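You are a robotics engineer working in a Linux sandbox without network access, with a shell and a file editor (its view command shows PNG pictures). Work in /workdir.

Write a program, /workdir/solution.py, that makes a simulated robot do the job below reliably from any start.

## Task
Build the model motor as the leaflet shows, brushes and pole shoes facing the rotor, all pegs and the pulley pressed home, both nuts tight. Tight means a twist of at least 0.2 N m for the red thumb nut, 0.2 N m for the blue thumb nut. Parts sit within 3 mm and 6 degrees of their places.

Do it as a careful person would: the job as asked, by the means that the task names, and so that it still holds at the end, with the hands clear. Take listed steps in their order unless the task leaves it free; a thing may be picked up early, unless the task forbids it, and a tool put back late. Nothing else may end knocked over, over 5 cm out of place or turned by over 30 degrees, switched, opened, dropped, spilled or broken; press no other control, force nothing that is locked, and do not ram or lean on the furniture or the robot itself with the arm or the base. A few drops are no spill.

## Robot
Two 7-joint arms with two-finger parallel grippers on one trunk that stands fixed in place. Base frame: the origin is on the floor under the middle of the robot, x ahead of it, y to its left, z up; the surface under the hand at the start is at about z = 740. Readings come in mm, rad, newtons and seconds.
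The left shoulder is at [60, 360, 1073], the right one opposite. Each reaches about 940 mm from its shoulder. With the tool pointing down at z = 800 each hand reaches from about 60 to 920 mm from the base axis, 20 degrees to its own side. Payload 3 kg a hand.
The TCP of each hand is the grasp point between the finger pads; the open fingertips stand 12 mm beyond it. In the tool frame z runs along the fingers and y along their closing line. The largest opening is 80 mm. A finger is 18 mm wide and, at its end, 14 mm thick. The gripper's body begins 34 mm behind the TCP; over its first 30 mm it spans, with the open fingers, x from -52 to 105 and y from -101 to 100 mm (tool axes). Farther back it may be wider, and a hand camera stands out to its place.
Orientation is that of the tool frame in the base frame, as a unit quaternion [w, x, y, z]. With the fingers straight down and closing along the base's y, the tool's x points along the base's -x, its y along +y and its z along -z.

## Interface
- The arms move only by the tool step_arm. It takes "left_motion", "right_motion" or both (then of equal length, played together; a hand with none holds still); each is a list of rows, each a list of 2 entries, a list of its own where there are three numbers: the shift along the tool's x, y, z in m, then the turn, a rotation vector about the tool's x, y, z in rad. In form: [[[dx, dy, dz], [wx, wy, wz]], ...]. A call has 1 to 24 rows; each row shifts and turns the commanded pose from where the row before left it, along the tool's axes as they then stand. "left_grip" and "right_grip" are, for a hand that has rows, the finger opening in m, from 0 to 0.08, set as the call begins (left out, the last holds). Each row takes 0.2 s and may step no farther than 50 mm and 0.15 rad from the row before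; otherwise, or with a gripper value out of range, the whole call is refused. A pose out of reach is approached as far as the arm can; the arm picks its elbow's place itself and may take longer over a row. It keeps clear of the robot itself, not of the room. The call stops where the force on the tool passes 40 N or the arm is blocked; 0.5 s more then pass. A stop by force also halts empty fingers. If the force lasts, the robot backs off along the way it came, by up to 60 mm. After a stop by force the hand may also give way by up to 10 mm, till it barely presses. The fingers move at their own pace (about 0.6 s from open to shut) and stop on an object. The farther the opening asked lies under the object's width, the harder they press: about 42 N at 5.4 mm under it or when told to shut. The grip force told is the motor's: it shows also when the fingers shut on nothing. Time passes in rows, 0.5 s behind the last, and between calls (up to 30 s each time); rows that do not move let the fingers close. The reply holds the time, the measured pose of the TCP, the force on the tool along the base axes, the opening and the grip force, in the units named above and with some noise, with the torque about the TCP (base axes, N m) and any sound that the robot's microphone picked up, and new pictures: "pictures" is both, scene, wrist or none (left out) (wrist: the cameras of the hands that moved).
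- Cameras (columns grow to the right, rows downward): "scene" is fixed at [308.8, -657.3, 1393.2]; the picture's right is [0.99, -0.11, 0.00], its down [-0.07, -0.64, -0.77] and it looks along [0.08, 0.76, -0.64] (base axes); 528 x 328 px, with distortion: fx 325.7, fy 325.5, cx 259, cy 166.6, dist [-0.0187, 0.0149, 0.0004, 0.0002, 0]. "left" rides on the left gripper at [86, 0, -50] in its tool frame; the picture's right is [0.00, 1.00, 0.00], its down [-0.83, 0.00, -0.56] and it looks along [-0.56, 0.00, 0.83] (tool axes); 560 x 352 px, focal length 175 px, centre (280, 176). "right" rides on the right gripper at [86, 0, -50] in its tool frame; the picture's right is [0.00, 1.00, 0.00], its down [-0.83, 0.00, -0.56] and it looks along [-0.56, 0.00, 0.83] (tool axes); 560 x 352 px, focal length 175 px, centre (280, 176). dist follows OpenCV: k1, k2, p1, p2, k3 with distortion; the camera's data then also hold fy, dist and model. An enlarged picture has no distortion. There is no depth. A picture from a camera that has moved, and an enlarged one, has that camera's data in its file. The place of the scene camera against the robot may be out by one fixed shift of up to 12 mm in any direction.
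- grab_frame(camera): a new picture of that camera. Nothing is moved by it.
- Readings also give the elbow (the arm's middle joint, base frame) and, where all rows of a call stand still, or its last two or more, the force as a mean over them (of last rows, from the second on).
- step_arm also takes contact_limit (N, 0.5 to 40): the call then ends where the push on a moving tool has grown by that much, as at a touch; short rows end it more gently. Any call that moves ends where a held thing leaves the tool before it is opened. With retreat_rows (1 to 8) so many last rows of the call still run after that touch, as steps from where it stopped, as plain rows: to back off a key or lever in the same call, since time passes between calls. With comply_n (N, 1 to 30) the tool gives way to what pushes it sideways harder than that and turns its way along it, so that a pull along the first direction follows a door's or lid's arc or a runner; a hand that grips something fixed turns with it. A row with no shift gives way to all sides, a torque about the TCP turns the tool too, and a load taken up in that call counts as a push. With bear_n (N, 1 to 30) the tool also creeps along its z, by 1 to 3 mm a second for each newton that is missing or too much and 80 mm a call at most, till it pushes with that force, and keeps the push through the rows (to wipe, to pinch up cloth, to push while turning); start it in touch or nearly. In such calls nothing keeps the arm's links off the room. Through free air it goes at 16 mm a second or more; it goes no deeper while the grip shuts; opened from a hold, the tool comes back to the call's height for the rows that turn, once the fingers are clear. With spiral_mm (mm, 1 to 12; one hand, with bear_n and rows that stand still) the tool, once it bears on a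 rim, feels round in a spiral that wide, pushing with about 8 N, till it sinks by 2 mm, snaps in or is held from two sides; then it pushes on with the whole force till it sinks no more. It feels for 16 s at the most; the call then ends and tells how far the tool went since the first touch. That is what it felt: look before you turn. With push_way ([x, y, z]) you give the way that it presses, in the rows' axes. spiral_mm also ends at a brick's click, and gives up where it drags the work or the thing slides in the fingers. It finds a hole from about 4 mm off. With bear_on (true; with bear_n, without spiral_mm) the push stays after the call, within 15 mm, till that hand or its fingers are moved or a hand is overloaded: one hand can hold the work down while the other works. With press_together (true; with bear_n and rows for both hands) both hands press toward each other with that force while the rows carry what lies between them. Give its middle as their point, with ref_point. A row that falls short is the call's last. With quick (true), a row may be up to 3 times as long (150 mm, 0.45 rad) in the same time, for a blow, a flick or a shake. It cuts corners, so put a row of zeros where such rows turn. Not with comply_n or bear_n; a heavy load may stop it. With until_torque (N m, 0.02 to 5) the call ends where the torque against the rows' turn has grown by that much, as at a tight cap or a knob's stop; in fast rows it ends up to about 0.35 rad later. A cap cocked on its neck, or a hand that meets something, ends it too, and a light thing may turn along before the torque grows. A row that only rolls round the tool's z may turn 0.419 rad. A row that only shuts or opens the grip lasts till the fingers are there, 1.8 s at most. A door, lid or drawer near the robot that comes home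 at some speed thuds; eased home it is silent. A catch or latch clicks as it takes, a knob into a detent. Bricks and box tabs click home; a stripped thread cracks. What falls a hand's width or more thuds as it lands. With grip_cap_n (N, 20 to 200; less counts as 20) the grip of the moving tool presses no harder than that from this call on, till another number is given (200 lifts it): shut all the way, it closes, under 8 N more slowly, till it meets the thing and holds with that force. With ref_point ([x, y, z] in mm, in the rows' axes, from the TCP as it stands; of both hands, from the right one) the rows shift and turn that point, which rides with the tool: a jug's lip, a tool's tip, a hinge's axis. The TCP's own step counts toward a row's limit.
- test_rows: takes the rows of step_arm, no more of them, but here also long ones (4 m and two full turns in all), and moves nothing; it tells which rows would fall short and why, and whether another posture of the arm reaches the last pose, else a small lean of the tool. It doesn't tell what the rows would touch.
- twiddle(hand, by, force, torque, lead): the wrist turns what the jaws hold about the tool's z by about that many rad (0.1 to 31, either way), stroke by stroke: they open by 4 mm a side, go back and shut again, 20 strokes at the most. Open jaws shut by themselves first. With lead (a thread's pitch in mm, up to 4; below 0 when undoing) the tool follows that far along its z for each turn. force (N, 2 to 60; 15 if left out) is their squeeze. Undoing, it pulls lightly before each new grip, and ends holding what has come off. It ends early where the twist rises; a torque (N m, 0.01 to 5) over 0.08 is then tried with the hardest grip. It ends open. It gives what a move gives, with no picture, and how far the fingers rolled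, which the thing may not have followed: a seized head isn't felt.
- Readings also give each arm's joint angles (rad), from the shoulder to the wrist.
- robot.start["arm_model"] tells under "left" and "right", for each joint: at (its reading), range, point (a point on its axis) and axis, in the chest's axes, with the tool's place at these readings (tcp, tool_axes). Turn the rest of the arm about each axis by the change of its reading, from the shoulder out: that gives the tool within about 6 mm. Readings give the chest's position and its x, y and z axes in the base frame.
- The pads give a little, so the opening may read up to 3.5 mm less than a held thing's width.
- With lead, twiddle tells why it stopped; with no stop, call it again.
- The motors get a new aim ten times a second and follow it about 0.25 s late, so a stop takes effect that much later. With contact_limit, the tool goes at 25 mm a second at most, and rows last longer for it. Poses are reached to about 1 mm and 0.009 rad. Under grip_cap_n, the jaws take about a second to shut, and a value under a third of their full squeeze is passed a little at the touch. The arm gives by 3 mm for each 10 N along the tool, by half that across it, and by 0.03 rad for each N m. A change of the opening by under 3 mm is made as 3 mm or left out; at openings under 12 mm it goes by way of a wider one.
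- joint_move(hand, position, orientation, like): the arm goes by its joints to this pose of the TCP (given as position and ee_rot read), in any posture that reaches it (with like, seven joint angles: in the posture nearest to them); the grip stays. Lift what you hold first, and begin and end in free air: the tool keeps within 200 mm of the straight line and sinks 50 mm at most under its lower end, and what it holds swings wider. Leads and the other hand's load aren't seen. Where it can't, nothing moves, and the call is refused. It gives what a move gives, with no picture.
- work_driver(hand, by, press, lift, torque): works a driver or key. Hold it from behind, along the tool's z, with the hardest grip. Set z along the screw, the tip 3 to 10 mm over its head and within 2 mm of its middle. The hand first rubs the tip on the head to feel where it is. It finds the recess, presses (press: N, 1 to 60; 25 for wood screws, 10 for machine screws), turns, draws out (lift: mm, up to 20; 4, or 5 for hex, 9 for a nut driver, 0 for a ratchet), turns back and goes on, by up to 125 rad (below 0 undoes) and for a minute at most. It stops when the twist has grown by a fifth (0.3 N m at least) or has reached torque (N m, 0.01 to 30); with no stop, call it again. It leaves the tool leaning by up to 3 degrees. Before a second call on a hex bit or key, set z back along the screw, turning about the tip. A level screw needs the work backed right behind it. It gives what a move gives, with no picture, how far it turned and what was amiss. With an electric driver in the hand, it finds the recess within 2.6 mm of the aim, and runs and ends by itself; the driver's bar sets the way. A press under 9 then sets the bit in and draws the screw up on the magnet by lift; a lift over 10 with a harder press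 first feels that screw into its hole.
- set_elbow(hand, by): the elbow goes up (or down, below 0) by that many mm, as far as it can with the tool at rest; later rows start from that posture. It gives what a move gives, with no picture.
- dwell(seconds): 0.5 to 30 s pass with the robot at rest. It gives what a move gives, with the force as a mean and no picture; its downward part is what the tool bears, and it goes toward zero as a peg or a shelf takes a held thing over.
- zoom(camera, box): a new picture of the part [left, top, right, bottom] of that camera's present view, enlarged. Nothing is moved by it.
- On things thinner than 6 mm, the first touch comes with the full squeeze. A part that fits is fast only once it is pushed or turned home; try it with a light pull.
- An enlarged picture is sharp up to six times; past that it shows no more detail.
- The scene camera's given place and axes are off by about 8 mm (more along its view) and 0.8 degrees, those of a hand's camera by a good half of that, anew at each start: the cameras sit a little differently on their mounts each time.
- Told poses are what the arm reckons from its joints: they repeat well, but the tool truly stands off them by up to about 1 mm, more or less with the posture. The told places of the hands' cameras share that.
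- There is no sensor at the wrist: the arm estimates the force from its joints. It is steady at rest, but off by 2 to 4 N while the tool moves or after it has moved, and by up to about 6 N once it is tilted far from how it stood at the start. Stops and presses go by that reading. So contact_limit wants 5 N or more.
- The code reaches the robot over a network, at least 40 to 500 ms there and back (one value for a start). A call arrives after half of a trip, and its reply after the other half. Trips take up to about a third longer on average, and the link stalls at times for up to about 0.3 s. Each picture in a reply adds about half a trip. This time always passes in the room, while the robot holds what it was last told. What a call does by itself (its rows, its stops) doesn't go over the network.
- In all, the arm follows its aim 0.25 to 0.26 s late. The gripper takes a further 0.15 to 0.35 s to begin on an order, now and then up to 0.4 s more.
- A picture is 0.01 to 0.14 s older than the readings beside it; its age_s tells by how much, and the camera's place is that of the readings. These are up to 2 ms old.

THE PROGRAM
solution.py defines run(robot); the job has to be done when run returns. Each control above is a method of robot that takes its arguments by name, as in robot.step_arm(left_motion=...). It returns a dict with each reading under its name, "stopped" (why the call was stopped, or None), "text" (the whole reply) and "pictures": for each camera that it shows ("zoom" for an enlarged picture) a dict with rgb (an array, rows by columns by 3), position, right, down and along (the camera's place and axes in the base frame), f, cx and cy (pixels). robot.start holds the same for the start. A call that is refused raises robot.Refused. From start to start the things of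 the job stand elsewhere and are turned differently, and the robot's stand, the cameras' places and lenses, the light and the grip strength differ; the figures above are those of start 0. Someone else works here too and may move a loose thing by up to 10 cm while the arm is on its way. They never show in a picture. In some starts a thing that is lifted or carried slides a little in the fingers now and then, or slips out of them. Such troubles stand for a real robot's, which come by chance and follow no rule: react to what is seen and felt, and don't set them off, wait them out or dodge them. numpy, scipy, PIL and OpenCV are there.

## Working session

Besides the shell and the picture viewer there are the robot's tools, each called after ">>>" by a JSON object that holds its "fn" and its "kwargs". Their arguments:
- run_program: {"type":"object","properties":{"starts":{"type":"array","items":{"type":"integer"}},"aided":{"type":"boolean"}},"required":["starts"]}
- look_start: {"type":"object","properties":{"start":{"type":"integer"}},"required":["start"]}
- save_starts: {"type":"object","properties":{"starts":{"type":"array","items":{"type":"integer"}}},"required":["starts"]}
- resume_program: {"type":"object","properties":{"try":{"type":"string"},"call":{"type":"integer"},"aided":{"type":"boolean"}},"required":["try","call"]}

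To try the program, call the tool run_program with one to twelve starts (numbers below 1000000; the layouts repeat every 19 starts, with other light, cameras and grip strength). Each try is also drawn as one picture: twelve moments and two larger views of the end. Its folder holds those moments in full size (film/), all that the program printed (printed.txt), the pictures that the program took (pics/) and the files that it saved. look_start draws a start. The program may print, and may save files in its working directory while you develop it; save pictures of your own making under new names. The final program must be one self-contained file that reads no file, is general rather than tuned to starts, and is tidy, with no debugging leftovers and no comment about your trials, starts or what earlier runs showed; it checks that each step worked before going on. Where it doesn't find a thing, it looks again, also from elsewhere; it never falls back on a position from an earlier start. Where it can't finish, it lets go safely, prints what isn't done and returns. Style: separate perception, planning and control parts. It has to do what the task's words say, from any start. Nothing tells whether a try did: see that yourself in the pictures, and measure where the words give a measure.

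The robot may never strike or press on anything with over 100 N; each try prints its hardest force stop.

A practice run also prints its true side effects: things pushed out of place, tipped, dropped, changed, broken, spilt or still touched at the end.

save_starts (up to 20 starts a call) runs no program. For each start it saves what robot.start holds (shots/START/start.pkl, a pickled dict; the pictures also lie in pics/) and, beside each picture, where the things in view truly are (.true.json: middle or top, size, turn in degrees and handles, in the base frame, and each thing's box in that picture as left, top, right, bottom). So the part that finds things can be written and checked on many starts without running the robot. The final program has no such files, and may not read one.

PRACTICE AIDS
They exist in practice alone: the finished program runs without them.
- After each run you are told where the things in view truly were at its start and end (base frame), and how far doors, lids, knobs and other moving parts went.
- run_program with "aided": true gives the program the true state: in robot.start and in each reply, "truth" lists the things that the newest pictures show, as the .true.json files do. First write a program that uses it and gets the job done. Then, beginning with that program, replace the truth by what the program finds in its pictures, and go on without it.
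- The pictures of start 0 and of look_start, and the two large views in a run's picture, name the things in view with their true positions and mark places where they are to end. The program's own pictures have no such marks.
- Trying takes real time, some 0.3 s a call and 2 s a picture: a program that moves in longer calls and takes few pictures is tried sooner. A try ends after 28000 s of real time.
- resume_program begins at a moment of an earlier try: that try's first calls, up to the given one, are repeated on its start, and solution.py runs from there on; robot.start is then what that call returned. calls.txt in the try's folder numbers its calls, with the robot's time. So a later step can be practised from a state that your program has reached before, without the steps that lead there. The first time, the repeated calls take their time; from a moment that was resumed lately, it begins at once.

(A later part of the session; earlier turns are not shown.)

```bash
cd /workdir; cat src/f_planner.py
```

```text
BODY_MARGIN = 4.0
LIMB_RADIUS = 70.0
JAW_PLAY = 8.0
LEAST_ROOM = 0.8


@functools.lru_cache(maxsize=None)
def hand_boxes(opening):
    """Middles and half sizes of the hand's boxes; the six of the fingers come first."""
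    ranges = np.vstack([finger_boxes(opening), np.add(HAND_BODY, (-BODY_MARGIN, BODY_MARGIN) * 3)]).reshape(-1, 3, 2)
    return ranges.mean(axis=2), np.diff(ranges, axis=2)[..., 0] / 2


def room_for(boxes, tool, points, enough=8.0):
    """The least distance from boxes in the tool's frame to the points, up to enough."""
    middles, halves = boxes
    local = (points - tool[:3, 3]) @ tool[:3, :3]
    local = local[local[:, 2] < (middles + halves)[:, 2].max() + enough]
    local = local[np.all(np.abs(local[:, :2]) < (np.abs(middles) + halves)[:, :2].max(axis=0) + enough, axis=1)]
    outside = np.maximum(np.abs(local[:, None] - middles) - halves, 0)
    return np.sqrt(np.einsum("nbd,nbd->nb", outside, outside).min(initial=enough ** 2))


def room_along(boxes, tools, points):
    room = np.inf
    for tool in tools:
        room = min(room, room_for(boxes, tool, points))
        if room < LEAST_ROOM:
            break
    return room


def lowest_points(boxes, tool):
    middles, halves = boxes
    return tool[2, 3] + middles @ tool[2, :3] - halves @ np.abs(tool[2, :3])


def clears_table(tool, opening):
    heights = lowest_points(hand_boxes(opening), tool) - TABLE
    return heights[:6].min() > 1.2 and heights[6:].min() > 12


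def hands_apart(one, others):
    """How far apart at least the two hands are, for one grasp and several others on the same part."""
    (middles, halves), relative = hand_boxes(one.opening), inverse(one.tool) @ np.array([g.tool for g in others])
    other_middles, other_halves = np.array([hand_boxes(g.opening) for g in others]).transpose(1, 0, 2, 3)
    rotations = relative[:, :3, :3]
    offsets = (other_middles @ rotations.transpose(0, 2, 1) + relative[:, None, :3, 3])[:, None] - middles[:, None]
    along_one = np.abs(offsets) - halves[:, None] - (other_halves @ np.abs(rotations).transpose(0, 2, 1))[:, None]
    along_other = np.abs(offsets @ rotations[:, None]) - other_halves[:, None] - (halves @ np.abs(rotations))[:, :, None]
    return np.maximum(along_one, along_other).max(axis=3).min(axis=(1, 2))


def tilt_of(tool):
    return np.degrees(np.arccos(np.clip(-tool[2, 2], -1, 1)))


def cramp(room):
    """The cost of having little room."""
    return 3.0 * max(1 - room / 6, 0) ** 2


@dataclass(eq=False)
class Grasp:
    """The tool's pose in a part's frame. Grasps of one family differ only by a twin of the part."""
    tool: np.ndarray
    width: float
    contact: np.ndarray
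    cost: float = 0.0
    family: int = -1

    @property
    def opening(self):
        return round(self.width + JAW_PLAY)

    def moved(self, before=np.eye(4), back=0.0):
        return Grasp(before @ self.tool @ shift(z=-back), self.width, carry(before, self.contact), self.cost, self.family)


@functools.lru_cache(maxsize=None)
def grasps_of(part):
    """One grasp of each family: the pads lie well on the part, and the rest of the hand keeps off it."""
    pad = np.array([(x, 0, z) for x in (-7, -3.5, 0, 3.5, 7) for z in (-5, -0.5, 4, 7.2, 10.5)])
    shape, grasps = part.shape, []
    for point, axis, width in part.pinches:
        square = frame_from(point, axis, X if abs(axis[2]) > 0.9 else Z)
        for degrees, back in itertools.product(range(0, 360, 15), (0, 3.5, 7, 10.5)):
            tool = square @ turn("y", degrees) @ shift(z=-back)
            touching = np.all([shape.depth(carry(tool, pad + side * (width / 2 - 1.8) * Y)) < 0 for side in (-1, 1)], axis=0)
            if touching.sum() < 4 or pad[touching, 2].min() > 5:
                continue
            contact = pad[touching].mean(axis=0)
            cost = 2 * max(1 - touching.sum() / 16, 0) + np.linalg.norm(contact - (0, 0, 3)) / 10
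            for flipped in (tool, tool @ turn("z", 180)):
                if room_along(hand_boxes(width + 3), (flipped, flipped @ shift(z=-15)), shape.cloud[::2]) > LEAST_ROOM:
                    grasps.append(Grasp(flipped, width, carry(tool, contact), cost, len(grasps)))
    return grasps


class Scene:
    """Where everything is believed to be. A thing whose place is not known has no frame."""

    def __init__(self):
        self.base = Thing("base", base_shape(), [(Z, 0)], [np.eye(4)])
        self.holders = [Thing("parts holder", holder_shape(), [(Z, 0)], HALF_TURN) for _ in range(2)]
        self.parts = motor_parts()
        self.fixtures = []
        self.motor_shapes = {}

    def things(self, *without):
        things = [self.base, *self.holders, *self.fixtures, *self.parts]
        return [thing for thing in things if thing.frame is not None and thing not in without]

    def bodies(self, *without):
        return [thing.body for thing in self.things(*without)]

    def cloud(self, near, reach, *without):
        """Points on the things that come within reach of a place."""
        points = np.vstack([np.empty((0, 3))] + [thing.cloud for thing in self.things(*without)
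                                                 if np.linalg.norm(thing.middle - near) < reach + thing.shape.radius])
        return points[(points[:, 2] > TABLE + 1) & (np.linalg.norm(points - near, axis=1) < reach)]

    def loose(self, *without):
        return [part for part in self.parts if not part.mounted and part.frame is not None and part not in without]

    def mounted(self):
        return [part for part in self.parts if part.mounted]

    def seat_of(self, part):
        return self.base.frame @ part.seat

    def motor(self):
        """The base with what is on it so far, as one thing; the edges of parts with play do not count."""
        parts = tuple(self.mounted())
        if parts not in self.motor_shapes:
            self.motor_shapes[parts] = joined([(self.base.shape, np.eye(4), True)]
                                              + [(part.shape, part.seat, part.fit == "pressed") for part in parts])
        return Thing("motor", self.motor_shapes[parts], self.base.rests, self.base.twins, self.base.frame)

    def standing_out(self, part):
        """How far a part that has entered its seat still stands out of it; None if it is elsewhere."""
        for twin in part.twins:
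            off = inverse(self.seat_of(part)) @ part.frame @ twin
            out = -off[:3, 3] @ part.way
            if -3 < out < part.travel + 2 and gap(off, pose(-out * part.way))[0] < 3.5 and gap(off, np.eye(4))[1] < 13:
                return out
        return None

    @contextlib.contextmanager
    def supposing(self, frames):
        """Puts things at other places (or nowhere) for the while."""
        before = {thing: thing.frame for thing in frames}
        try:
            for thing, frame in frames.items():
                thing.frame = frame
            yield
        finally:
            for thing, frame in before.items():
                thing.frame = frame

    def move_base(self, frame):
        change = frame @ inverse(self.base.frame)
        for thing in [self.base, *self.mounted()]:
            thing.frame = change @ thing.frame


@dataclass
class Stop:
    """A grasp of one arm on a part at one place."""
    side: str
    grasp: Grasp
    frame: np.ndarray
    joints: np.ndarray
    cost: float

    @property
    def tool(self):
        return self.frame @ self.grasp.tool


def cheapest(candidates, complete, patience=25):
    """The best completion of (cost so far, ...) candidates; complete gives (added cost, result) or None."""
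    best_cost, best = np.inf, None
    for count, (cost, *rest) in enumerate(sorted(candidates, key=first)):
        if cost > best_cost - 0.1 or count > (patience if best is not None else 8 * patience):
            break
        done = complete(*rest)
        if done is not None and cost + done[0] < best_cost:
            best_cost, best = cost + done[0], done[1]
    return best_cost, best


class Planner:
    """Chooses grasps, handovers, free spots and safe ways for the arms."""

    HANDOVER_COST = 4.0

    def __init__(self, scene, kinematics):
        self.scene, self.kinematics = scene, kinematics
        self.postures = {}
        self.ground = np.empty((0, 2))

    @staticmethod
    def other(side):
        return "left" if side == "right" else "right"

    def limb_is_clear(self, side, joints):
        limb = self.kinematics[side].limb(joints)
        return limb[:, 2].min() > TABLE + 60 + LIMB_RADIUS and all(
            thing.shape.depth(carry(inverse(thing.frame), limb)).min() > LIMB_RADIUS
            for thing in self.scene.fixtures if thing.corners[:, 2].max() > TABLE + 60)

    def posture(self, side, tool):
        """(strain, joints) of a sound posture that also lets the hand draw back and up, or None."""
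        key = side, *np.round(tool[:3, 3] / 2), *np.round(tool[:3, :3].ravel(), 2)
        if key not in self.postures:
            kinematics, self.postures[key] = self.kinematics[side], None
            joints = kinematics.posture(tool) if np.linalg.norm(tool[:3, 3] - kinematics.points[0]) < 950 else None
            if joints is not None and self.limb_is_clear(side, joints):
                drawn = [kinematics.solve(away, joints) for away in (tool @ shift(z=-85), shift(z=75) @ tool)]
                if all(posture is not None for posture in drawn):
                    self.postures[key] = max(kinematics.strain(joints), 0.7 * max(map(kinematics.strain, drawn))), joints
        return self.postures[key]

    def stop(self, side, grasp, frame):
        posture = self.posture(side, frame @ grasp.tool)
        return None if posture is None or posture[0] > 6 else Stop(side, grasp, frame, posture[1], posture[0])

    def pick_options(self, part, *without):
        """(cost, grasp, frame) for the ways of taking a part from where it lies."""
        options = []
        for twin, grasp in itertools.product(part.twins, grasps_of(part)):
            tool = part.frame @ twin @ grasp.tool
            if tilt_of(tool) < 46 and clears_table(tool, grasp.opening):
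                lever = np.linalg.norm((part.frame @ twin)[:2, :3] @ (grasp.contact - part.shape.skin_points.mean(axis=0)))
                options.append((grasp.cost + (tilt_of(tool) / 25) ** 2 + lever / 20, grasp.moved(twin)))
        cloud = self.scene.cloud(part.middle, 250, part, *without)
        roomy, counts = [], collections.Counter()
        for cost, grasp in sorted(options, key=first):
            if counts[grasp.width] < 130:
                room = room_along(hand_boxes(grasp.opening), [part.frame @ grasp.tool @ shift(z=-back)
                                                              for back in (0, 14, 35, 60, 85)], cloud)
                if room > LEAST_ROOM:
                    roomy.append((cost + cramp(room), grasp, part.frame))
                    counts[grasp.width] += 1
        return roomy

    def bracing(self):
        """The Stop at which a hand holds the far post against the push on the pulley."""
        post = self.scene.parts[0]
        side = "left" if self.scene.base.frame[1, 0] < 0 else "right"
        grasp = Grasp(frame_from((0, 0, 41), Y, -Z), 48, np.array([0.0, 0.0, 37.0]))
        return self.stop(side, grasp, self.scene.seat_of(post))

    def may_place(self, part, side):
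        return not part.goes_on_sideways or side != self.bracing().side

    def around_seat(self, part, *without):
        """Points on what the hand must keep off while it brings a part home."""
        cloud = self.scene.cloud(self.scene.seat_of(part)[:3, 3], 250, part, *without)
        if part.goes_on_sideways:
            cloud = np.vstack([cloud, carry(self.bracing().tool, hand_shape(56).cloud)])
        return cloud

    def placing_cost(self, part, grasp, seat, cloud, limit=36):
        """What it costs to bring a part home with this grasp, or None if the hand does not fit."""
        tool = seat @ grasp.tool
        if tilt_of(tool) > (limit / 4 if part.fit == "screwed" else limit) or not clears_table(tool, grasp.opening):
            return None
        on_the_way = (tool, pose(-part.travel * seat[:3, :3] @ part.way) @ tool, tool @ shift(z=-15))
        room = room_along(hand_boxes(grasp.opening), on_the_way, cloud)
        lever = np.linalg.norm(np.cross(grasp.contact - part.shape.skin_points.mean(axis=0), part.way))
        return None if room < LEAST_ROOM else 1.5 * grasp.cost + (tilt_of(tool) / 18) ** 2 + lever / 10 + cramp(room)

    def place_options(self, part, *without):
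        """(cost, grasp, seat) for the ways of bringing a part home."""
        seat, cloud = self.scene.seat_of(part), self.around_seat(part, *without)
        options = [(self.placing_cost(part, grasp.moved(twin), seat, cloud), grasp.moved(twin), seat)
                   for twin, grasp in itertools.product(part.twins, grasps_of(part))
                   if (seat @ twin @ grasp.tool)[2, 2] < -0.8]
        return [option for option in options if option[0] is not None]

    def placing(self, part, side, grasp):
        """The best Stop at which an arm brings the part home as it holds it, or None."""
        if not self.may_place(part, side):
            return None
        seat, cloud = self.scene.seat_of(part), self.around_seat(part)
        costs = [(self.placing_cost(part, grasp.moved(twin), seat, cloud, 48), twin) for twin in part.twins]

        def complete(twin):
            stop = self.stop(side, grasp, seat @ twin)
            return stop and (stop.cost, stop)

        return cheapest([pair for pair in costs if pair[0] is not None], complete)[1]

    def meeting(self, part, side, giving, taking):
        """Stops of the giving and the taking arm at which they can both hold the part, or None."""
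        grasps = {side: giving, self.other(side): taking}
        left, right = grasps["left"].tool[:3, 2], grasps["right"].tool[:3, 2]
        facing = left @ right < -0.8
        across = unit(right - left + 1e-3 * grasps["left"].tool[:3, 0])
        down = giving.tool[:3, 0] if left @ right < -0.99 else left + right
        level = frame_from((0, 0, 0), across, across * (across @ down) - down)
        level = inverse(pose((giving.contact + taking.contact) / 2) @ level)
        base = self.scene.base.middle
        spots = [(np.clip(base[0], 430, 500), np.clip(base[1] + y, -130, 130)) for y in (-170, 170)]
        spots.sort(key=lambda spot: -abs(spot[1] - base[1]))
        rolls = range(-180, 180, 45) if facing else (-50, -25, 0, 25, 50)
        candidates = [((roll / 60) ** 2 * (not facing) + (yaw / 50) ** 2, turn("z", yaw) @ turn("y", roll) @ level)
                      for roll in rolls for yaw in (-35, 0, 35)]
        cloud = self.scene.cloud(np.r_[spots[0], TABLE + 100], 330, part)

        def complete(attitude):
            for height in (100, 130, 165, 210):
                frame = shift(*spots[0], TABLE + height) @ attitude
                if all(self.in_free_air(frame @ grasp.tool, self.boxes(grasp.opening, part, grasp), cloud)
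                       for grasp in grasps.values()):
                    stops = [self.stop(name, grasp, frame) for name, grasp in grasps.items()]
                    if all(stops) and self.limbs_apart(*stops):
                        return stops[0].cost + stops[1].cost + height / 200, stops
                    if height > 140:
                        break
            return None

        return cheapest(candidates, complete, 6)

    def limbs_apart(self, one, other):
        limbs = [self.kinematics[stop.side].limb(stop.joints) for stop in (one, other)]
        return np.linalg.norm(limbs[0][:, None] - limbs[1], axis=2).min() > 2 * LIMB_RADIUS + 15

    def within_reach(self, side, options, each):
        """(cost, Stop) for the cheapest (cost, grasp, frame) options that an arm reaches; so many for each width."""
        stops, tried, kept = [], collections.Counter(), collections.Counter()
        for cost, grasp, frame in sorted(options, key=first):
            if kept[grasp.width] < each and tried[grasp.width] < 60 + each:
                tried[grasp.width] += 1
                stop = self.stop(side, grasp, frame)
                if stop:
                    kept[grasp.width] += 1
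                    stops.append((cost + stop.cost, stop))
        return stops

    def homes(self, part, side, places, each):
        return self.within_reach(side, places, each) if self.may_place(part, side) else []

    def regripping(self, part):
        """The Stop at which to take hold of a part again that stands on its seat, or None."""
        places = [(cost, grasp, part.frame) for cost, grasp, _ in self.place_options(part)]
        return min((pair for side in self.kinematics for pair in self.homes(part, side, places, 6)),
                   key=first, default=(0, None))[1]

    @staticmethod
    def takeovers(part, giving, places):
        """(cost, grasp) for second hands that fit beside the first and can bring the part to one of the places."""
        options = [(cost, stop.grasp.moved(twin)) for cost, stop in places for twin in part.twins]
        options = [(cost, grasp) for cost, grasp in options if grasp.tool[:3, 2] @ giving.tool[:3, 2] < 0.6][:600]
        rooms = np.full(len(options), 9.0)
        for one, other in ((0, 0), (0, 18), (0, 45), (18, 0), (45, 0)):
            live = np.flatnonzero(rooms > 1.5)
            if len(live):
                rooms[live] = np.minimum(rooms[live], hands_apart(
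                    giving.moved(back=one), [options[k][1].moved(back=other) for k in live]))
        return sorted(((cost + cramp(room), grasp) for (cost, grasp), room in zip(options, rooms) if room > 1.5), key=first)

    def handover(self, part, side, giving):
        """The giving and the taking Stop for passing a held part to a hand that can bring it home, or None."""
        places = self.homes(part, self.other(side), self.place_options(part), 60)
        return cheapest(self.takeovers(part, giving, places), functools.partial(self.meeting, part, side, giving), 8)[1]

    def picking(self, part, *without):
        """The Stop at which to take a part so that it can be brought home, or None."""
        picks, places = self.pick_options(part, *without), self.place_options(part, *without)
        if not picks or not places:
            return None
        families = collections.defaultdict(list)
        for option in sorted(places, key=first):
            families[option[1].family].append(option)

        def directly(side, grasp):
            stop, options = self.stop(side, grasp, part.frame), families[grasp.family]
            lasts = self.homes(part, side, options, 6) if stop else []
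            return (stop.cost + min(lasts, key=first)[0] - options[0][0], stop) if lasts else None

        def by_handover(stop, taking):
            cost, stops = self.meeting(part, stop.side, stop.grasp, taking)
            return stops and (cost, stop)

        sides = self.sides_for(part.middle)
        best = cheapest([(cost + families[grasp.family][0][0] + bias, side, grasp) for cost, grasp, _ in picks
                         if grasp.family in families for bias, side in sides], directly)
        if best[0] > min(picks, key=first)[0] + min(places, key=first)[0] + self.HANDOVER_COST:
            pairs = []
            for bias, side in sides:
                lasts = self.homes(part, self.other(side), places, 60)
                pairs += [(cost + more + bias + self.HANDOVER_COST, stop, taking)
                          for cost, stop in self.within_reach(side, picks, 30)
                          for more, taking in self.takeovers(part, stop.grasp, lasts)[:4]]
            best = min(best, cheapest(pairs, by_handover), key=first)
        return best[1]

    def blocker(self, part, at_seat=True):
        """A loose part that lies on this one or, with at_seat, where it has to go; or None."""
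        seat = self.scene.seat_of(part)
        above = [(shift(z=rise) @ part.frame, -1.5) for rise in (5, 12, 25)]
        on_the_way = [(pose(-out * seat[:3, :3] @ part.way) @ seat, 2.0) for out in (0, part.travel + 5) if at_seat]
        for other, (frame, margin) in itertools.product(self.scene.loose(part), above + on_the_way):
            if np.linalg.norm(other.middle - carry(frame, part.shape.middle)) < part.shape.radius + other.shape.radius \
                    and part.shape.depth(carry(inverse(frame), other.cloud)).min() < margin:
                return other
        return None

    def hindrance(self, part):
        """A loose part without which this one could be brought home, or None."""
        def distance(other):
            return min(np.linalg.norm(other.middle - place) for place in (part.middle, self.scene.seat_of(part)[:3, 3]))

        near = [other for other in sorted(self.scene.loose(part), key=distance) if distance(other) < 110]
        return next((other for other in near[:4] if self.picking(part, other) and self.lifting(other)), None)

    def lifting(self, part):
        """The Stop at which to take a part just to lay it elsewhere, or None."""
        picks = self.pick_options(part)
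        return min(((bias + cost, stop) for bias, side in self.sides_for(part.middle)
                    for cost, stop in self.within_reach(side, picks, 8)), key=first, default=(0, None))[1]

    def gets_shut_in(self, part):
        """Whether no hand will get at a part once the parts before it stand on the base."""
        place = self.scene.parts.index(part)
        frames = {other: self.scene.seat_of(other) if k < place else None for k, other in enumerate(self.scene.parts)}
        with self.scene.supposing({**frames, part: part.frame}):
            return self.lifting(part) is None

    def on_known_ground(self, points):
        """Which points lie amid the places where things have been seen to lie."""
        seen = [thing.middle[:2] for thing in self.scene.things(*self.scene.fixtures)]
        self.ground = np.unique(np.vstack([self.ground, np.round(seen)]), axis=0)
        border = ConvexHull(self.ground).equations
        return (points[..., :2] @ border[:, :2].T + border[:, 2]).max(axis=-1) < 6

    def dragging(self, part):
        """(Stop, last tool pose) for sliding a part under the fingertips to where it can be taken, or None."""
        start, outline = part.frame, part.cloud
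        centre = carry(start, part.shape.skin_points.mean(axis=0))
        top = outline[np.linalg.norm(outline[:, :2] - centre[:2], axis=1) < 14, 2].max()
        cloud = self.scene.cloud(centre, 380, part)
        beside = KDTree(cloud[cloud[:, 2] > outline[:, 2].min() + 1])
        least = min(beside.query(outline[::3])[0].min() - 1, 4)
        span = part.span if abs(start[2, 2]) > 0.99 else 0.0
        presses = [frame_from((*centre[:2], top + 12), turn("z", yaw)[:3, :3] @ (start[:3, 1] if span else X), -Z)
                   for yaw in range(0, 360, 180 if span else 30)]

        def change(share, length, way, yaw):
            return pose(centre + share * length * turn("z", way)[:3, 0]) @ turn("z", share * yaw) @ pose(-centre)

        def complete(*move):
            path = [change(share, *move) for share in np.linspace(0, 1, 3 + int(move[0] + abs(move[2])) // 10)]
            if not self.on_known_ground(carry(path[-1], centre)) or any(
                    beside.query(carry(step, outline[::3]), distance_upper_bound=5)[0].min() < least for step in path):
                return None
            with self.scene.supposing({part: change(0.8, *move) @ start}):
                if self.lifting(part) is None:
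                    return None
            for tool, (_, side) in itertools.product(presses, sorted(self.sides_for(centre))):
                if room_along(hand_boxes(round(span)), [step @ tool for step in [shift(z=40), *path]], cloud) > 4:
                    stop = self.stop(side, Grasp(inverse(start) @ tool, span, np.zeros(3)), start)
                    if stop and self.kinematics[side].solve(path[-1] @ tool, stop.joints) is not None:
                        return 0.0, (stop, path[-1] @ tool)
            return None

        moves = itertools.product((0, 20, 35, 55, 80, 110, 150), range(0, 360, 30), (0, 45, -45, 80, -80) if span else (0,))
        return cheapest([(length / 30 + abs(yaw) / 60, length, way, yaw) for length, way, yaw in moves
                         if length or (yaw and not way)], complete, 60)[1]

    def free_spots(self, part):
        """(cost, point) of spots with room for a part: on the holders, or on the table amid the job's things."""
        things = self.scene.things(part)
        spots = np.mgrid[250:760:15, -560:560:15, TABLE:TABLE + 1].reshape(3, -1).T
        levels = [spots[self.on_known_ground(spots - 20 * X)]]
        tops = [(x, y, HOLDER_HEIGHT) for x in (-12, 0, 12) for y in (-25, 0, 25)]
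        levels += [carry(holder.frame, tops) for holder in self.scene.holders if holder.frame is not None]
        cloud, found = np.vstack([thing.cloud[::3] for thing in things]), []
        for spots in levels:
            room = KDTree(cloud[cloud[:, 2] > spots[0, 2] + 1.5, :2]).query(spots[:, :2])[0] - min(part.shape.radius, 55)
            away = np.linalg.norm(spots - part.middle, axis=1)
            costs = np.maximum(35 - room, 0) / 8 + away / 200 + np.abs(spots[:, 0] - 480) / 150
            found += [(costs[k], spots[k]) for k in np.argsort(costs) if room[k] > 5][:4]
        return found

    def laying(self, part, side, grasp):
        """The Stop at which an arm lays a held part on a free spot, best on a face that it rests on; or None."""
        attitudes = [upright(up) @ twin for up in part.shape.stable_ups or [Z] for twin in part.twins]
        attitudes = [(0, attitude) for attitude in sorted(attitudes, key=lambda turned: tilt_of(turned @ grasp.tool))[:2]]
        spots, candidates = self.free_spots(part), []
        for worry, attitude in attitudes + [(12, pose(rotation=part.frame[:3, :3]))]:
            middle, foot = carry(attitude, part.shape.middle), carry(attitude, part.shape.corners)[:, 2].min()
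            hand = lowest_points(hand_boxes(grasp.opening), attitude @ grasp.tool).min() - 0.5
            resting = shift(-middle[0], -middle[1], -min(foot, hand)) @ attitude
            worry += (tilt_of(resting @ grasp.tool) / 25) ** 2 + max(foot - hand, 0)
            candidates += [(cost + worry, pose(spot) @ turn("z", yaw) @ resting)
                           for cost, spot in spots for yaw in range(0, 360, 45)]
        finished = [carry(self.scene.seat_of(other), other.shape.cloud[::3]) for other in self.scene.parts]

        def complete(frame):
            tool = frame @ grasp.tool
            cloud = np.vstack([self.scene.cloud(tool[:3, 3], 250, part), *finished])
            cloud = cloud[cloud[:, 2] > carry(frame, part.shape.corners)[:, 2].min() + 1.5]
            room = room_along(self.boxes(grasp.opening, part, grasp), (tool, shift(z=25) @ tool), cloud)
            stop = self.stop(side, grasp, frame) if room > 4 else None
            return stop and (stop.cost, stop)

        return cheapest(candidates, complete, 40)[1]

    @staticmethod
    def sides_for(point):
        """(cost, side) of the arms that may work at a point."""
        return [(max(-sign * point[1], 0) / 150, side) for side, sign in (("left", 1), ("right", -1))
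                if sign * point[1] > -470]

    @staticmethod
    def boxes(opening, part=None, grasp=None):
        """The hand's boxes, with one more for a part that it holds."""
        middles, halves = hand_boxes(round(opening))
        if part is None:
            return middles, halves
        corners = carry(inverse(grasp.tool), part.shape.corners)
        low, high = corners.min(axis=0), corners.max(axis=0)
        return np.vstack([middles, (low + high) / 2]), np.vstack([halves, (high - low) / 2])

    @staticmethod
    def in_free_air(tool, boxes, cloud, margin=18.0):
        return lowest_points(boxes, tool).min() > TABLE + 45 and room_for(boxes, tool, cloud, margin) >= margin

    def way(self, side, joints, target, goal, boxes, cloud):
        """How far to rise before a move by the joints, and the raised end of it: (rise, pose, joints) or None."""
        kinematics = self.kinematics[side]
        here = kinematics.forward(joints)[0]
        rises = sorted(itertools.product((0, 30, 65, 110, 170, 250), repeat=2), key=lambda pair: sum(pair) + max(pair))

        @functools.lru_cache(maxsize=None)
        def raised(at_end, rise):
            tool = shift(z=rise) @ (target if at_end else here)
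            return kinematics.solve(tool, goal if at_end else joints) if self.in_free_air(tool, boxes, cloud) else None

        for before, after in rises:
            ends = raised(False, before), raised(True, after)
            if ends[0] is not None and ends[1] is not None and all(
                    self.in_free_air(shift(z=-8) @ kinematics.forward(step)[0], boxes, cloud) and self.limb_is_clear(side, step)
                    for step in np.linspace(*ends, 14)[1:-1]):
                return before, shift(z=after) @ target, ends[1]
        return None
```

```bash
cd /workdir; cat src/i_lookout.py
```

```text
# ======================================================================================
# Perception with the arms: surveys of the table and close looks
# ======================================================================================

SURVEY_HEIGHT = TABLE + 380
SURVEY_SPOTS = [(660, 480), (430, 480), (430, 160), (660, 160)]
REACHABLE = ((200, 860), (-700, 700))
DOUBTFUL = 0.3


def area_around(point, reach):
    return (point[0] - reach, point[0] + reach), (point[1] - reach, point[1] + reach)


class Lookout:
    """Keeps the scene true to what the hand cameras show."""

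    def __init__(self, scene, mover):
        self.scene, self.mover, self.planner = scene, mover, mover.planner
        self.rounds = 0
        self.mistaken = collections.defaultdict(list)

    def panorama_from(self, arm, eye):
        attitude = turn("y", 21) @ DOWN
        self.mover.travel(arm, pose(eye - carry(attitude, NOMINAL_MOUNT[:3, 3])) @ attitude)
        return arm.panorama()

    def panoramas(self):
        """Views of the whole table, as (arm, view); every round takes them from other places."""
        offset = np.array([(0, 0, 0), (-35, -70, -30), (25, 60, 0), (-60, 30, -50)][self.rounds % 4])
        self.rounds += 1
        taken = []
        for side in ("left", "right"):
            arm = self.mover.take_turn(side)
            for x, y in SURVEY_SPOTS:
                taken.append((arm, self.panorama_from(arm, offset + (x, SIGN[side] * y, SURVEY_HEIGHT))))
        return taken

    def first_survey(self):
        """Finds the base and the leaflet, measures the cameras on the base, and finds everything else."""
        scene = self.scene
        for _ in range(3):
            taken = self.panoramas()
            views = [view for _, view in taken]
            belief, frame = find(scene.base, views, REACHABLE, [])
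            if belief > 0.15:
                scene.base.frame = frame
                self.find_leaflet(views)
                if all([self.calibrate(arm, [view for by, view in taken if by is arm]) for arm in self.mover.arms.values()]):
                    self.search(views, self.job_area())
                    return
                scene.base.frame = None
        raise Trouble("the base was not found")

    def job_area(self):
        x, y, _ = self.scene.base.middle if self.scene.base.frame is not None else self.scene.base.last_seen
        return (x - 290, x + 280), (y - 520, y + 520)

    def find_leaflet(self, views):
        foot = Thing("leaflet", leaflet_foot_shape(), [(Z, 5.2)], [np.eye(4)])
        x, y, _ = self.scene.base.middle
        belief, frame = find(foot, views, ((x + 100, x + 420), (y - 250, y + 250)), [self.scene.base.body])
        self.scene.fixtures = [Thing("leaflet", leaflet_shape(), [], [], frame)] if belief > 0.1 else []

    def calibrate(self, arm, panoramas):
        """Measures how the camera sits on the hand from several views of the base. True if they agree."""
        base = self.scene.base
        self.mover.take_turn(arm.side)
        views = []
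        for yaw, tilt, distance in ((0, 0, 330), (0, 34, 220), (-90, 0, 180), (0, 0, 150), (45, 0, 180)):
            for share in (1, 0.7, 0.4, 0):
                attitude = turn("z", SIGN[arm.side] * yaw * (1 + share) / 2) @ turn("y", share * tilt) @ DOWN
                camera = attitude @ NOMINAL_MOUNT
                tool = pose(base.frame[:3, 3] - distance * camera[:3, 2] - camera[:3, 3]) @ attitude
                posture = self.planner.posture(arm.side, tool)
                if posture and self.planner.in_free_air(tool, self.planner.boxes(80), self.mover.surroundings(arm)):
                    self.mover.travel(arm, tool, posture[1])
                    half = arm.picture_size / 2 / min(6, distance / 75)
                    views.append(arm.picture([*(arm.picture_size / 2 - half), *(arm.picture_size / 2 + half)]))
                    break
        start, mount = base.frame, arm.mount

        def base_at(values):
            return start @ twist(np.r_[values[6:9], 0, 0, values[9]])

        def in_camera(values, view):
            return inverse(view.tool @ mount @ twist(values[:6])) @ base_at(values)

        values = align(base.shape, views + views_onto(base.middle, panoramas), in_camera,
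                       [5, 5, 8, 0.01, 0.01, 0.01, 8, 8, 1, 0.02], [12, 12, 8, 8, 5, 5, 3, 3, 2, 1, 0.8, 0.6, 0.6])
        for view in views + panoramas:
            view.camera = view.tool @ mount @ twist(values[:6])
        if min(edge_support(base.shape, [view], base_at(values))[0] for view in views) < 0.2:
            return False
        arm.mount, base.frame = mount @ twist(values[:6]), base_at(values)
        return True

    def search(self, views, area, only=None):
        """Looks for the things whose places are not known, the large ones first."""
        scene = self.scene
        if scene.base.frame is None:
            self.search_motor(views, area)
        parts = sorted((part for part in scene.parts if not part.mounted), key=lambda part: -part.shape.radius)
        missing = [thing for thing in scene.holders + parts if thing.frame is None and (only is None or thing in only)]
        unsure = []
        for thing in missing:
            belief, frame = find(thing, views, area, scene.bodies() + self.mistaken[thing])
            if belief > SURE:
                self.accept(thing, frame)
            else:
                unsure.append(thing)
        for thing in unsure:
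            belief, frame = find(thing, views, area, scene.bodies() + self.mistaken[thing])
            if belief > DOUBTFUL:
                self.accept(thing, frame)

    def search_motor(self, views, area):
        scene = self.scene
        belief, frame = find(scene.motor(), views, area, [thing.body for thing in scene.things(*scene.mounted())])
        if belief > DOUBTFUL:
            scene.base.frame = frame
            for part in scene.mounted():
                part.frame = scene.seat_of(part)

    def accept(self, thing, frame):
        """Notes a find; the rotor and the pulley come on rests of their own."""
        thing.frame = frame
        rests = {"rotor": rotor_rest_shape, "pulley": pulley_rest_shape}
        if thing.name in rests and thing.corners[:, 2].min() > TABLE + 2.5 and abs(frame[2, 0]) < 0.2:
            name = f"{thing.name} rest"
            others = [fixture for fixture in self.scene.fixtures if fixture.name != name]
            level = frame_from(frame[:3, 3], np.cross(UP, frame[:3, 0]), UP)
            self.scene.fixtures = others + [Thing(name, rests[thing.name](), [], [], level)]

    def review(self, views):
        """Refits what the views show well, and forgets the places of things that have gone from there."""
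        scene = self.scene
        held = [arm.load.part for arm in self.mover.arms.values() if arm.load]
        for thing in [scene.motor(), *scene.holders, *scene.loose(*held)]:
            is_motor = thing.name == "motor"
            seeing = views_onto(thing.middle, views) if thing.frame is not None else []
            others = scene.bodies(*([scene.base, *scene.mounted()] if is_motor else [thing]))
            if not seeing or edge_support(thing.shape, seeing, thing.frame, others)[1] < 1.5 * min(thing.shape.radius, 50):
                continue
            spread = (2, 2, 0.2, 0.2, 0.2, 2) if thing.lies_at_rest() else (2, 2, 2, 3, 3, 3)
            frame = fit_pose(thing.shape, seeing, thing.frame, spread, (3, 2, 1.2), others)
            if belief_in(thing.shape, seeing, frame, others) < 0.45:
                for gone in [scene.base, *scene.mounted()] if is_motor else [thing]:
                    gone.last_seen, gone.frame = gone.middle, None
            elif is_motor:
                scene.move_base(frame)
            else:
                thing.frame = frame

    def look_around(self, point):
        """Takes a fresh look at the surroundings of a point."""
        sides = sorted(self.mover.arms, key=lambda side: (bool(self.mover.arms[side].load), -SIGN[side] * point[1]))
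        arm = self.mover.take_turn(sides[0])
        x, y = np.clip(point[0], 400, 660), SIGN[arm.side] * max(SIGN[arm.side] * point[1], -130)
        views = [self.panorama_from(arm, np.array([x + dx, y + dy, SURVEY_HEIGHT - 40]))
                 for dx, dy in ((-25, 90), (25, -90))]
        self.review(views)
        self.search(views, area_around(point, 200))

    def look_everywhere(self):
        views = [view for _, view in self.panoramas()]
        self.review(views)
        self.search(views, self.job_area())

    def locate(self, thing):
        """Makes sure that a thing's place is known."""
        if thing.frame is None and thing.last_seen is not None:
            self.look_around(thing.last_seen)
        if thing.frame is None:
            self.look_everywhere()
        if thing.frame is None:
            thing.last_seen = None
            raise Trouble(f"the {thing.name} was not found")

    def close_look(self, arm, part, views, spread=None):
        """Adds a close picture of a part to the views and refits it. True if the part is where it was thought."""
        views.append(arm.picture_of(part.corners))
        if spread is None:
            spread = (2, 2, 0.4, 0.5, 0.5, 3) if part.lies_at_rest() else (2, 2, 2, 4, 4, 4)
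        others = self.scene.bodies(part)
        frame = fit_pose(part.shape, views, part.frame, spread, others=others)
        if edge_support(part.shape, views[-1:], frame, others)[0] < DOUBTFUL:
            return False
        part.frame = frame
        return True

    def check_load(self, arm):
        """Measures how a part sits in the jaws. True if that is not as it was thought."""
        load, part = arm.load, arm.load.part
        in_tool = inverse(load.grasp.tool)
        pivot = carry(in_tool, load.grasp.contact)
        view = arm.picture_of(part.corners, 5)
        support, found = fit_in_jaws(part.shape, view, in_tool, pivot, (0.3, 0.7))
        freely, slid = fit_in_jaws(part.shape, view, in_tool, pivot, (3, 6))
        if max(support, freely) < 0.6:
            view = arm.picture_of(part.corners, 25)
            support = fit_in_jaws(part.shape, view, found, pivot, (0.3, 0.7))[0]
            for angles in ((0, -10, 10, -20, 20), range(30, 340, 15)):
                starts = itertools.product((-6, 0, 6), (-6, 0, 6, 12), angles if max(support, freely) < 0.6 else ())
                freely, slid = max([(freely, slid)] + [fit_in_jaws(part.shape, view, in_tool, pivot, (3, 6), start)
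                                                       for start in starts], key=first)
        load.in_doubt = max(support, freely) < 0.35
        distance, angle = gap(pose(-pivot) @ slid @ inverse(found) @ pose(pivot), np.eye(4))
        has_slid = freely > support + 0.04 and (distance > 1.2 or angle > 1.5)
        in_tool = slid if has_slid else found
        reversed_ = part.name == "pulley" and not bore_is_as_thought(view, view.tool @ in_tool)
        tool = inverse(in_tool @ turn("z", 180 * reversed_))
        if not load.in_doubt:
            load.grasp = Grasp(tool, load.grasp.width, carry(tool, pivot), load.grasp.cost)
            part.frame = arm.tool @ inverse(tool)
        return has_slid or reversed_ or load.in_doubt

    def refit_motor(self, view, others):
        """Fits the motor to a close view, more widely if it has been shoved. True if it fits."""
        motor = self.scene.motor()

        def fitted(start, spread, reaches):
            frame = fit_pose(motor.shape, [view], start, spread, reaches, others)
            return edge_support(motor.shape, [view], frame, others)[0], frame

        best = fitted(motor.frame, (1.5, 1.5, 0.4, 0.1, 0.1, 0.5), (2.5, 2, 1.2, 0.8, 0.6))
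        for offset in ((0, 0), (-5, 0), (5, 0), (-10, 0), (0, -5), (0, 5)):
            if best[0] < 0.55:
                best = max(best, fitted(motor.frame @ shift(*offset), (4, 4, 0.4, 0.1, 0.1, 2), (4, 3, 2, 1.2, 0.8)), key=first)
        if best[0] > DOUBTFUL:
            self.scene.move_base(best[1])
        return best[0] > DOUBTFUL

    def check_motor(self, arm, part):
        """Measures the motor's pose around the seat of a part. True if it is about where it was thought."""
        scene = self.scene
        seat = carry(scene.seat_of(part), part.shape.corners)
        view = arm.picture_of(seat[seat[:, 2] < seat[:, 2].min() + 35], 28)
        return self.refit_motor(view, scene.bodies(scene.base, *scene.mounted()))

    def measure_seating(self, arm, part):
        """How far a part that was let go stands proud of its seat, or None if it is not there."""
        scene = self.scene
        view = arm.picture_of(part.corners, 16)
        if not self.refit_motor(view, scene.bodies(scene.base, *scene.mounted())):
            return None
        seat, others = scene.seat_of(part), scene.bodies(part)

        def standing(out):
            return seat @ pose(-out * part.way)

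        def fitted(out):
            def in_camera(values, _):
                return inverse(view.camera) @ standing(out + values[0]) @ pose(values[1:])

            values = align(part.shape, [view], in_camera, (2, 0.15, 0.15, 0.15), (2, 1.2, 0.8, 0.6), others)
            frame = standing(out + values[0]) @ pose(values[1:])
            return edge_support(part.shape, [view], frame, others)[0], out + values[0]

        support, proud = max(fitted(out) for out in np.arange(0, part.travel + 2, 2.5))
        if support < DOUBTFUL:
            return None
        part.frame = standing(proud)
        return proud
```

```bash
cd /workdir; cat src/b_kit.py
```

```text
# ======================================================================================
# The kit. Every part is described as it stands in the finished motor: z up, x along the
# rotor towards the pulley, the origin in the middle of the face that it sits on.
# ======================================================================================

TABLE = 740.0
AXIS_HEIGHT = 35.5
HOLDER_HEIGHT = 20.0
ALONG_X = turn("y", 90)


def peg(x, y, length):
    return lathe([(2, 0), (2, 1.6 - length), (0.8, -length)], "metal", shift(x, y), sides=12)


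def post_shape(colour):
    solids = [box((-7, 7), (-24, 24), (0, 27), colour), box((-7, 7), (-8.3, 8.3), (27, 31.3), "brass")]
    strokes = [(np.array([x, y, 27.0]), np.array([x, 8.3 * np.sign(y), 27]), unit([x, 0, 0]))
               for x in (-7, 7) for y in (-24, 24)]
    cheek = [(4.5, 31.3), (8.3, 31.3), (8.3, 41), (6.6, 41), (4.5, 38.4)]
    for side in (-1, 1):
        solids += [box((-7, 7), (8.3 * side, 24 * side), (27, 41), colour), peg(0, 15 * side, 14),
                   Solid([(x, y * side, z) for x in (-7, 7) for y, z in cheek], "brass")]
        strokes += circle(np.array([0, 15 * side, 41]), 4.0)
    return Shape(solids, strokes)


def cap_shape(colour):
    return Shape([box((-6.7, 6.7), (-23.7, 23.7), (0.3, 14.7), colour), peg(0, -15, 10), peg(0, 15, 10)])


def brush_shape(colour):
    return Shape([box((-6.75, 6.75), (-12.75, 12.75), (0.25, 47.75), colour), peg(0, -7, 14), peg(0, 7, 14),
                  box((-4, 4), (13, 19), (32, 40), "brass"), box((-3, 3), (19, 23.3), (33, 39), "black")])


def shoe_shape(colour):
    lip = [[(11, 38), (11, 56), (13.5, 56), (13.5, 46)], [(13.5, 46), (13.5, 56), (19, 56), (19, 53.5)]]
    solids = [box((-18, 18), (-11, 11), (0, 56), colour), peg(-9.5, 0, 14), peg(9.5, 0, 14),
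              lathe([(7.9, 56), (7.9, 82.5), (6.5, 84)], "iron"),
              lathe([(2.8, 84), (2.8, 102), (2, 103)], "metal", sides=12)]
    solids += [Solid([(x, y, z) for x in (-18, 18) for y, z in piece], colour, outline=False) for piece in lip]
    rim = [(11, 38), (13.5, 46), (19, 53.5), (19, 56), (11, 56)]
    strokes = [(np.array([x, *a]), np.array([x, *b]), unit([x, 0, 0])) for x in (-18, 18) for a, b in zip(rim, rim[1:])]
    strokes += [(np.array([-18, 19, 56.0]), np.array([18, 19, 56.0]), facing) for facing in (UP, unit([0, 1, -0.5]))]
    return Shape(solids, strokes)


def rotor_shape():
    def drum(profile, colour):
        return lathe(profile, colour, ALONG_X)

    return Shape([drum([(20, -10), (20, 30)], "iron"), drum([(3, -87), (4, -86), (4, 85), (3, 86)], "metal"),
                  drum([(7, -66), (7, -61)], "brass"), drum([(7, 45), (7, 50)], "brass"),
                  drum([(8.8, -50), (8.8, -26)], "copper"),
                  drum([(12, -18), (16.3, -15.3), (18, -13), (18, -10)], "copper"),
                  drum([(18, 30), (18, 33), (16.3, 35.3), (12, 38)], "copper")])


def pulley_shape():
    profiles = [[(17, -8), (17, -6), (13, -2)], [(13, -2), (13, 2)], [(13, 2), (17, 6), (17, 8)]]
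    return Shape([lathe(profile, "orange", ALONG_X, sides=32) for profile in profiles],
                 circle(np.array([0, 0, -8.0]), 5.1, -1, ALONG_X))


def coil_shape():
    return Shape([lathe([(18.5, 0), (18.5, 2)], "black", sides=32), lathe([(17, 2), (17, 25)], "copper", sides=32),
                  lathe([(18.5, 25), (18.5, 27)], "black", sides=32)],
                 circle(np.array([0, 0, 27.0]), 8.5) + circle(np.zeros(3), 8.5, -1))


def bridge_shape():
    holes = [circle(np.array([0, y, z]), 3.8, facing) for y in (-33, 33) for z, facing in ((10, 1), (0, -1))]
    return Shape([box((-12, 12), (-47, 47), (0, 10), "metal")], sum(holes, []))


def nut_shape(colour):
    return Shape([lathe([(12.7, 4), (12.7, 14)], colour, sides=32), lathe([(7, 0), (7, 4)], colour, sides=16)],
                 circle(np.array([0, 0, 14.0]), 3.1) + circle(np.zeros(3), 3.1, -1))


SOCKETS = [(x, y * side, 0.0) for x, y in ((-74, 15), (58, 15), (-38, 26), (-38, 40), (0.5, 33), (19.5, 33))
           for side in (-1, 1)]


def base_shape():
    strokes = [stroke for socket in SOCKETS for stroke in circle(np.array(socket), 2.6)]
    for x, y, half_x, half_y in ((-74, 0, 8.5, 25.5), (58, 0, 8.5, 25.5), (-38, -33, 9, 15), (-38, 33, 9, 15),
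                                 (10, -33, 20, 13), (10, 33, 20, 13)):
        strokes += rectangle((x, y, 0), half_x, half_y) + rectangle((x, y, 0), half_x - 1.6, half_y - 1.6)
    return Shape([box((-95, 95), (-65, 65), (-22, 0), "grey")], strokes, spacing=2.5)


def holder_shape():
    return Shape([box((-56, 56), (-70, 70), (0, HOLDER_HEIGHT), "wood")], spacing=2.5)


def leaflet_foot_shape():
    """The lowest row of the leaflet's pictures on its sloping stand; x points to the stand's back."""
    slope = turn("y", -60)
    lines = [((s, -201), (s, 201)) for s in (13.3, 100.4)] + [((6, -210), (6, 210))]
    lines += [((13.3, y), (100.4, y)) for y in (-210, -201, -101, 0, 101, 201, 210)]
    strokes = [(carry(slope, (*a, 0)), carry(slope, (*b, 0)), slope[:3, 2]) for a, b in lines]
    strip = [(x, y, z) for x, z in ((3, 5.2), (52, 90), (52, 5.2)) for y in (-210, 210)]
    return Shape([Solid(strip, "white", outline=False)], strokes, spacing=4)


def leaflet_shape():
    return Shape([Solid([(x, y, z) for x, z in ((0, 0), (153, 265), (196, 0)) for y in (-210, 210)], "white")], spacing=4)


def rotor_rest_shape():
    """In the frame of the rotor that lies on it."""
    return Shape([box((-85, 90), (-22, 22), (-30, -24), "wood")]
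                 + [box((x - 5, x + 5), (side * 4.5, side * 13.5), (-24, 3), "wood") for x in (-74, 58) for side in (-1, 1)],
                 spacing=2.5)


def pulley_rest_shape():
    """In the frame of the pulley that stands on it."""
    return Shape([box((-24, 24), (-24, 24), (-22, -12), "wood")], spacing=2.5)


HALF_TURN = [np.eye(4), turn("z", 180)]


def round_about(axis, step=15):
    return [turn(axis, degrees) for degrees in range(0, 360, step)]


@dataclass(eq=False)
class Thing:
    """Something on the table, and where it is believed to be.

    rests: the ways it usually lies, as (its axis that points up, height of its lowest point).
    twins: the turns that leave it looking the same. last_seen: where it was before it went missing.
    """
    name: str
    shape: Shape
    rests: list
    twins: list
    frame: np.ndarray = None
    last_seen = None
    mounted = False

    @property
    def body(self):
        return self.shape, self.frame

    @property
    def middle(self):
        return carry(self.frame, self.shape.middle)

    @property
    def corners(self):
        return carry(self.frame, self.shape.corners)

    @property
    def cloud(self):
        return carry(self.frame, self.shape.cloud)

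    def lies_at_rest(self):
        height = self.corners[:, 2].min() - TABLE
        return any((self.frame @ twin)[2, :3] @ up > 0.9993 and abs(height - lift - level) < 1.5
                   for up, lift in self.rests for twin in self.twins for level in (0, HOLDER_HEIGHT))


@dataclass(eq=False)
class Part(Thing):
    """A part of the motor.

    seat: its pose on the base. travel: how far it slides home along way, once it has entered.
    fit: "pressed", "loose" or "screwed". pinches: (point, closing axis, width) where jaws can hold it.
    span: how far apart along y two fingertips can bear on it to turn it on the table.
    """
    seat: np.ndarray = None
    travel: float = 0.0
    fit: str = "pressed"
    pinches: list = field(default_factory=list)
    way: np.ndarray = field(default_factory=lambda: -Z)
    span: float = 0.0

    @property
    def goes_on_sideways(self):
        return self.way[2] == 0


def motor_parts():
    """The parts in the order of the leaflet."""
    flat = [(X, 0), (-X, 0)]

    def post(colour, x):
        pinches = [((0, 0, z), Y, 48) for z in (8, 15, 22, 29, 35)] + [((0, 0, 20.5), Z, 41)]
        pinches += [((0, y, z), X, 14) for y in (-15, 0, 15) for z in (9, 20)] + [((0, 15, 33), X, 14), ((0, -15, 33), X, 14)]
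        return Part(f"{colour} post", post_shape(colour), flat[:1], HALF_TURN, None, shift(x), 14, "pressed", pinches)

    def cap(colour, x):
        pinches = [((0, 0, 7.5), Y, 47.5), ((0, 0, 7.5), Z, 14.5)] + [((0, y, 7.5), X, 13.5) for y in (-14, 0, 14)]
        return Part(f"{colour} cap", cap_shape(colour), flat[:1], HALF_TURN, None, shift(x, 0, 41), 10, "pressed", pinches)

    def brush(colour, side):
        pinches = [((0, 0, z), Y, 25.5) for z in (8, 14, 20)] + [((0, 0, z), X, 13.5) for z in (10, 25, 40)]
        seat = shift(-38, 33 * side) @ turn("z", 90 + 90 * side)
        return Part(f"{colour} brush holder", brush_shape(colour), flat, [np.eye(4)], None, seat, 14, "pressed", pinches)

    def shoe(colour, side):
        pinches = [((0, 0, z), X, 36) for z in (10, 22, 34, 46)] + [((0, 0, z), Y, 22) for z in (12, 26)]
        pinches += [((0, 0, 72), turn("z", degrees)[:3, 0], 15.8) for degrees in (0, 45, 90, 135)]
        rests = [(Y, 0), (unit([0, -1, 0.145]), 0)]
        seat = shift(10, 33 * side) @ turn("z", 90 + 90 * side)
        return Part(f"{colour} pole shoe", shoe_shape(colour), rests, [np.eye(4)], None, seat, 14, "pressed", pinches)

    def coil(name, side):
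        twins = [flip @ spin for flip in (np.eye(4), shift(z=27) @ turn("x", 180)) for spin in round_about("z")]
        pinches = [((0, 0, 13.5), Y, 37), ((0, 0, 13.5), Z, 27)]
        return Part(name, coil_shape(), [(Z, 0)], twins, None, shift(10, 33 * side, 56), 28, "loose", pinches)

    def nut(colour, side):
        return Part(f"{colour} nut", nut_shape(colour), [(Z, 0)], round_about("z"), None, shift(10, 33 * side, 94),
                    9, "screwed", [((0, 0, 9), Y, 25.5)])

    rotor = Part("rotor", rotor_shape(), [(Z, 10), (Z, 0)], round_about("x"), None, shift(z=AXIS_HEIGHT), 10, "loose",
                 [((10, 0, 0), Y, 40)])
    pulley = Part("pulley", pulley_shape(), [(Z, 5), *flat], round_about("x"), None, shift(82, 0, AXIS_HEIGHT), 12,
                  "pressed", [((0, 0, 0), Y, 34), ((0, 0, 5), X, 16)], -X)
    twins = [flip @ spin for flip in (np.eye(4), shift(z=10) @ turn("x", 180)) for spin in HALF_TURN]
    bridge = Part("bridge", bridge_shape(), [(Z, 0)], twins, None, shift(10, 0, 84), 19, "loose",
                  [((0, y, z), X, 24) for y in (0, -14, 14, -28, 28, -40, 40, -47, 47) for z in (3.5, 6.5)]
                  + [((0, 0, 5), Z, 10)], span=56)
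    return [post("black", -74), post("white", 58), rotor, cap("black", -74), cap("white", 58), pulley,
            brush("yellow", -1), brush("green", 1), shoe("red", -1), shoe("blue", 1),
            coil("first coil", 1), coil("second coil", -1), bridge, nut("red", -1), nut("blue", 1)]


# The hand as boxes (x, y and z ranges) in the tool frame: body, rear block, camera, its rod, wrist.
HAND_BODY = [(-20, 20, -101, 101, -48, -34), (-26, 26, -102, 102, -70, -48), (-32, 32, -102, 102, -150, -70),
             (-52, -20, -17, 17, -82, -45), (70, 108, -17, 17, -84, -46), (25, 75, -8, 8, -104, -66),
             (-46, 46, -46, 46, -215, -105)]
FINGER = [(-9, 9, 0, 15, -7, 12), (-10, 10, 9, 21, -16, -7), (-11, 11, 12, 27.5, -34, -16)]


def finger_boxes(opening):
    half = opening / 2
    return [(x0, x1, *sorted((side * (half + y0), side * (half + y1))), z0, z1)
            for side in (-1, 1) for x0, x1, y0, y1, z0, z1 in FINGER]


@functools.lru_cache(maxsize=None)
def hand_shape(opening, with_camera=True):
    """The hand at a whole-numbered opening; without the camera it is what that camera sees of it."""
    boxes = np.array(finger_boxes(opening) + (HAND_BODY if with_camera else HAND_BODY[:3]), float)
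    if not with_camera:
        boxes += (-1, 1) * 3
    return Shape([box(*b.reshape(3, 2), "hand") for b in boxes], spacing=4)
```

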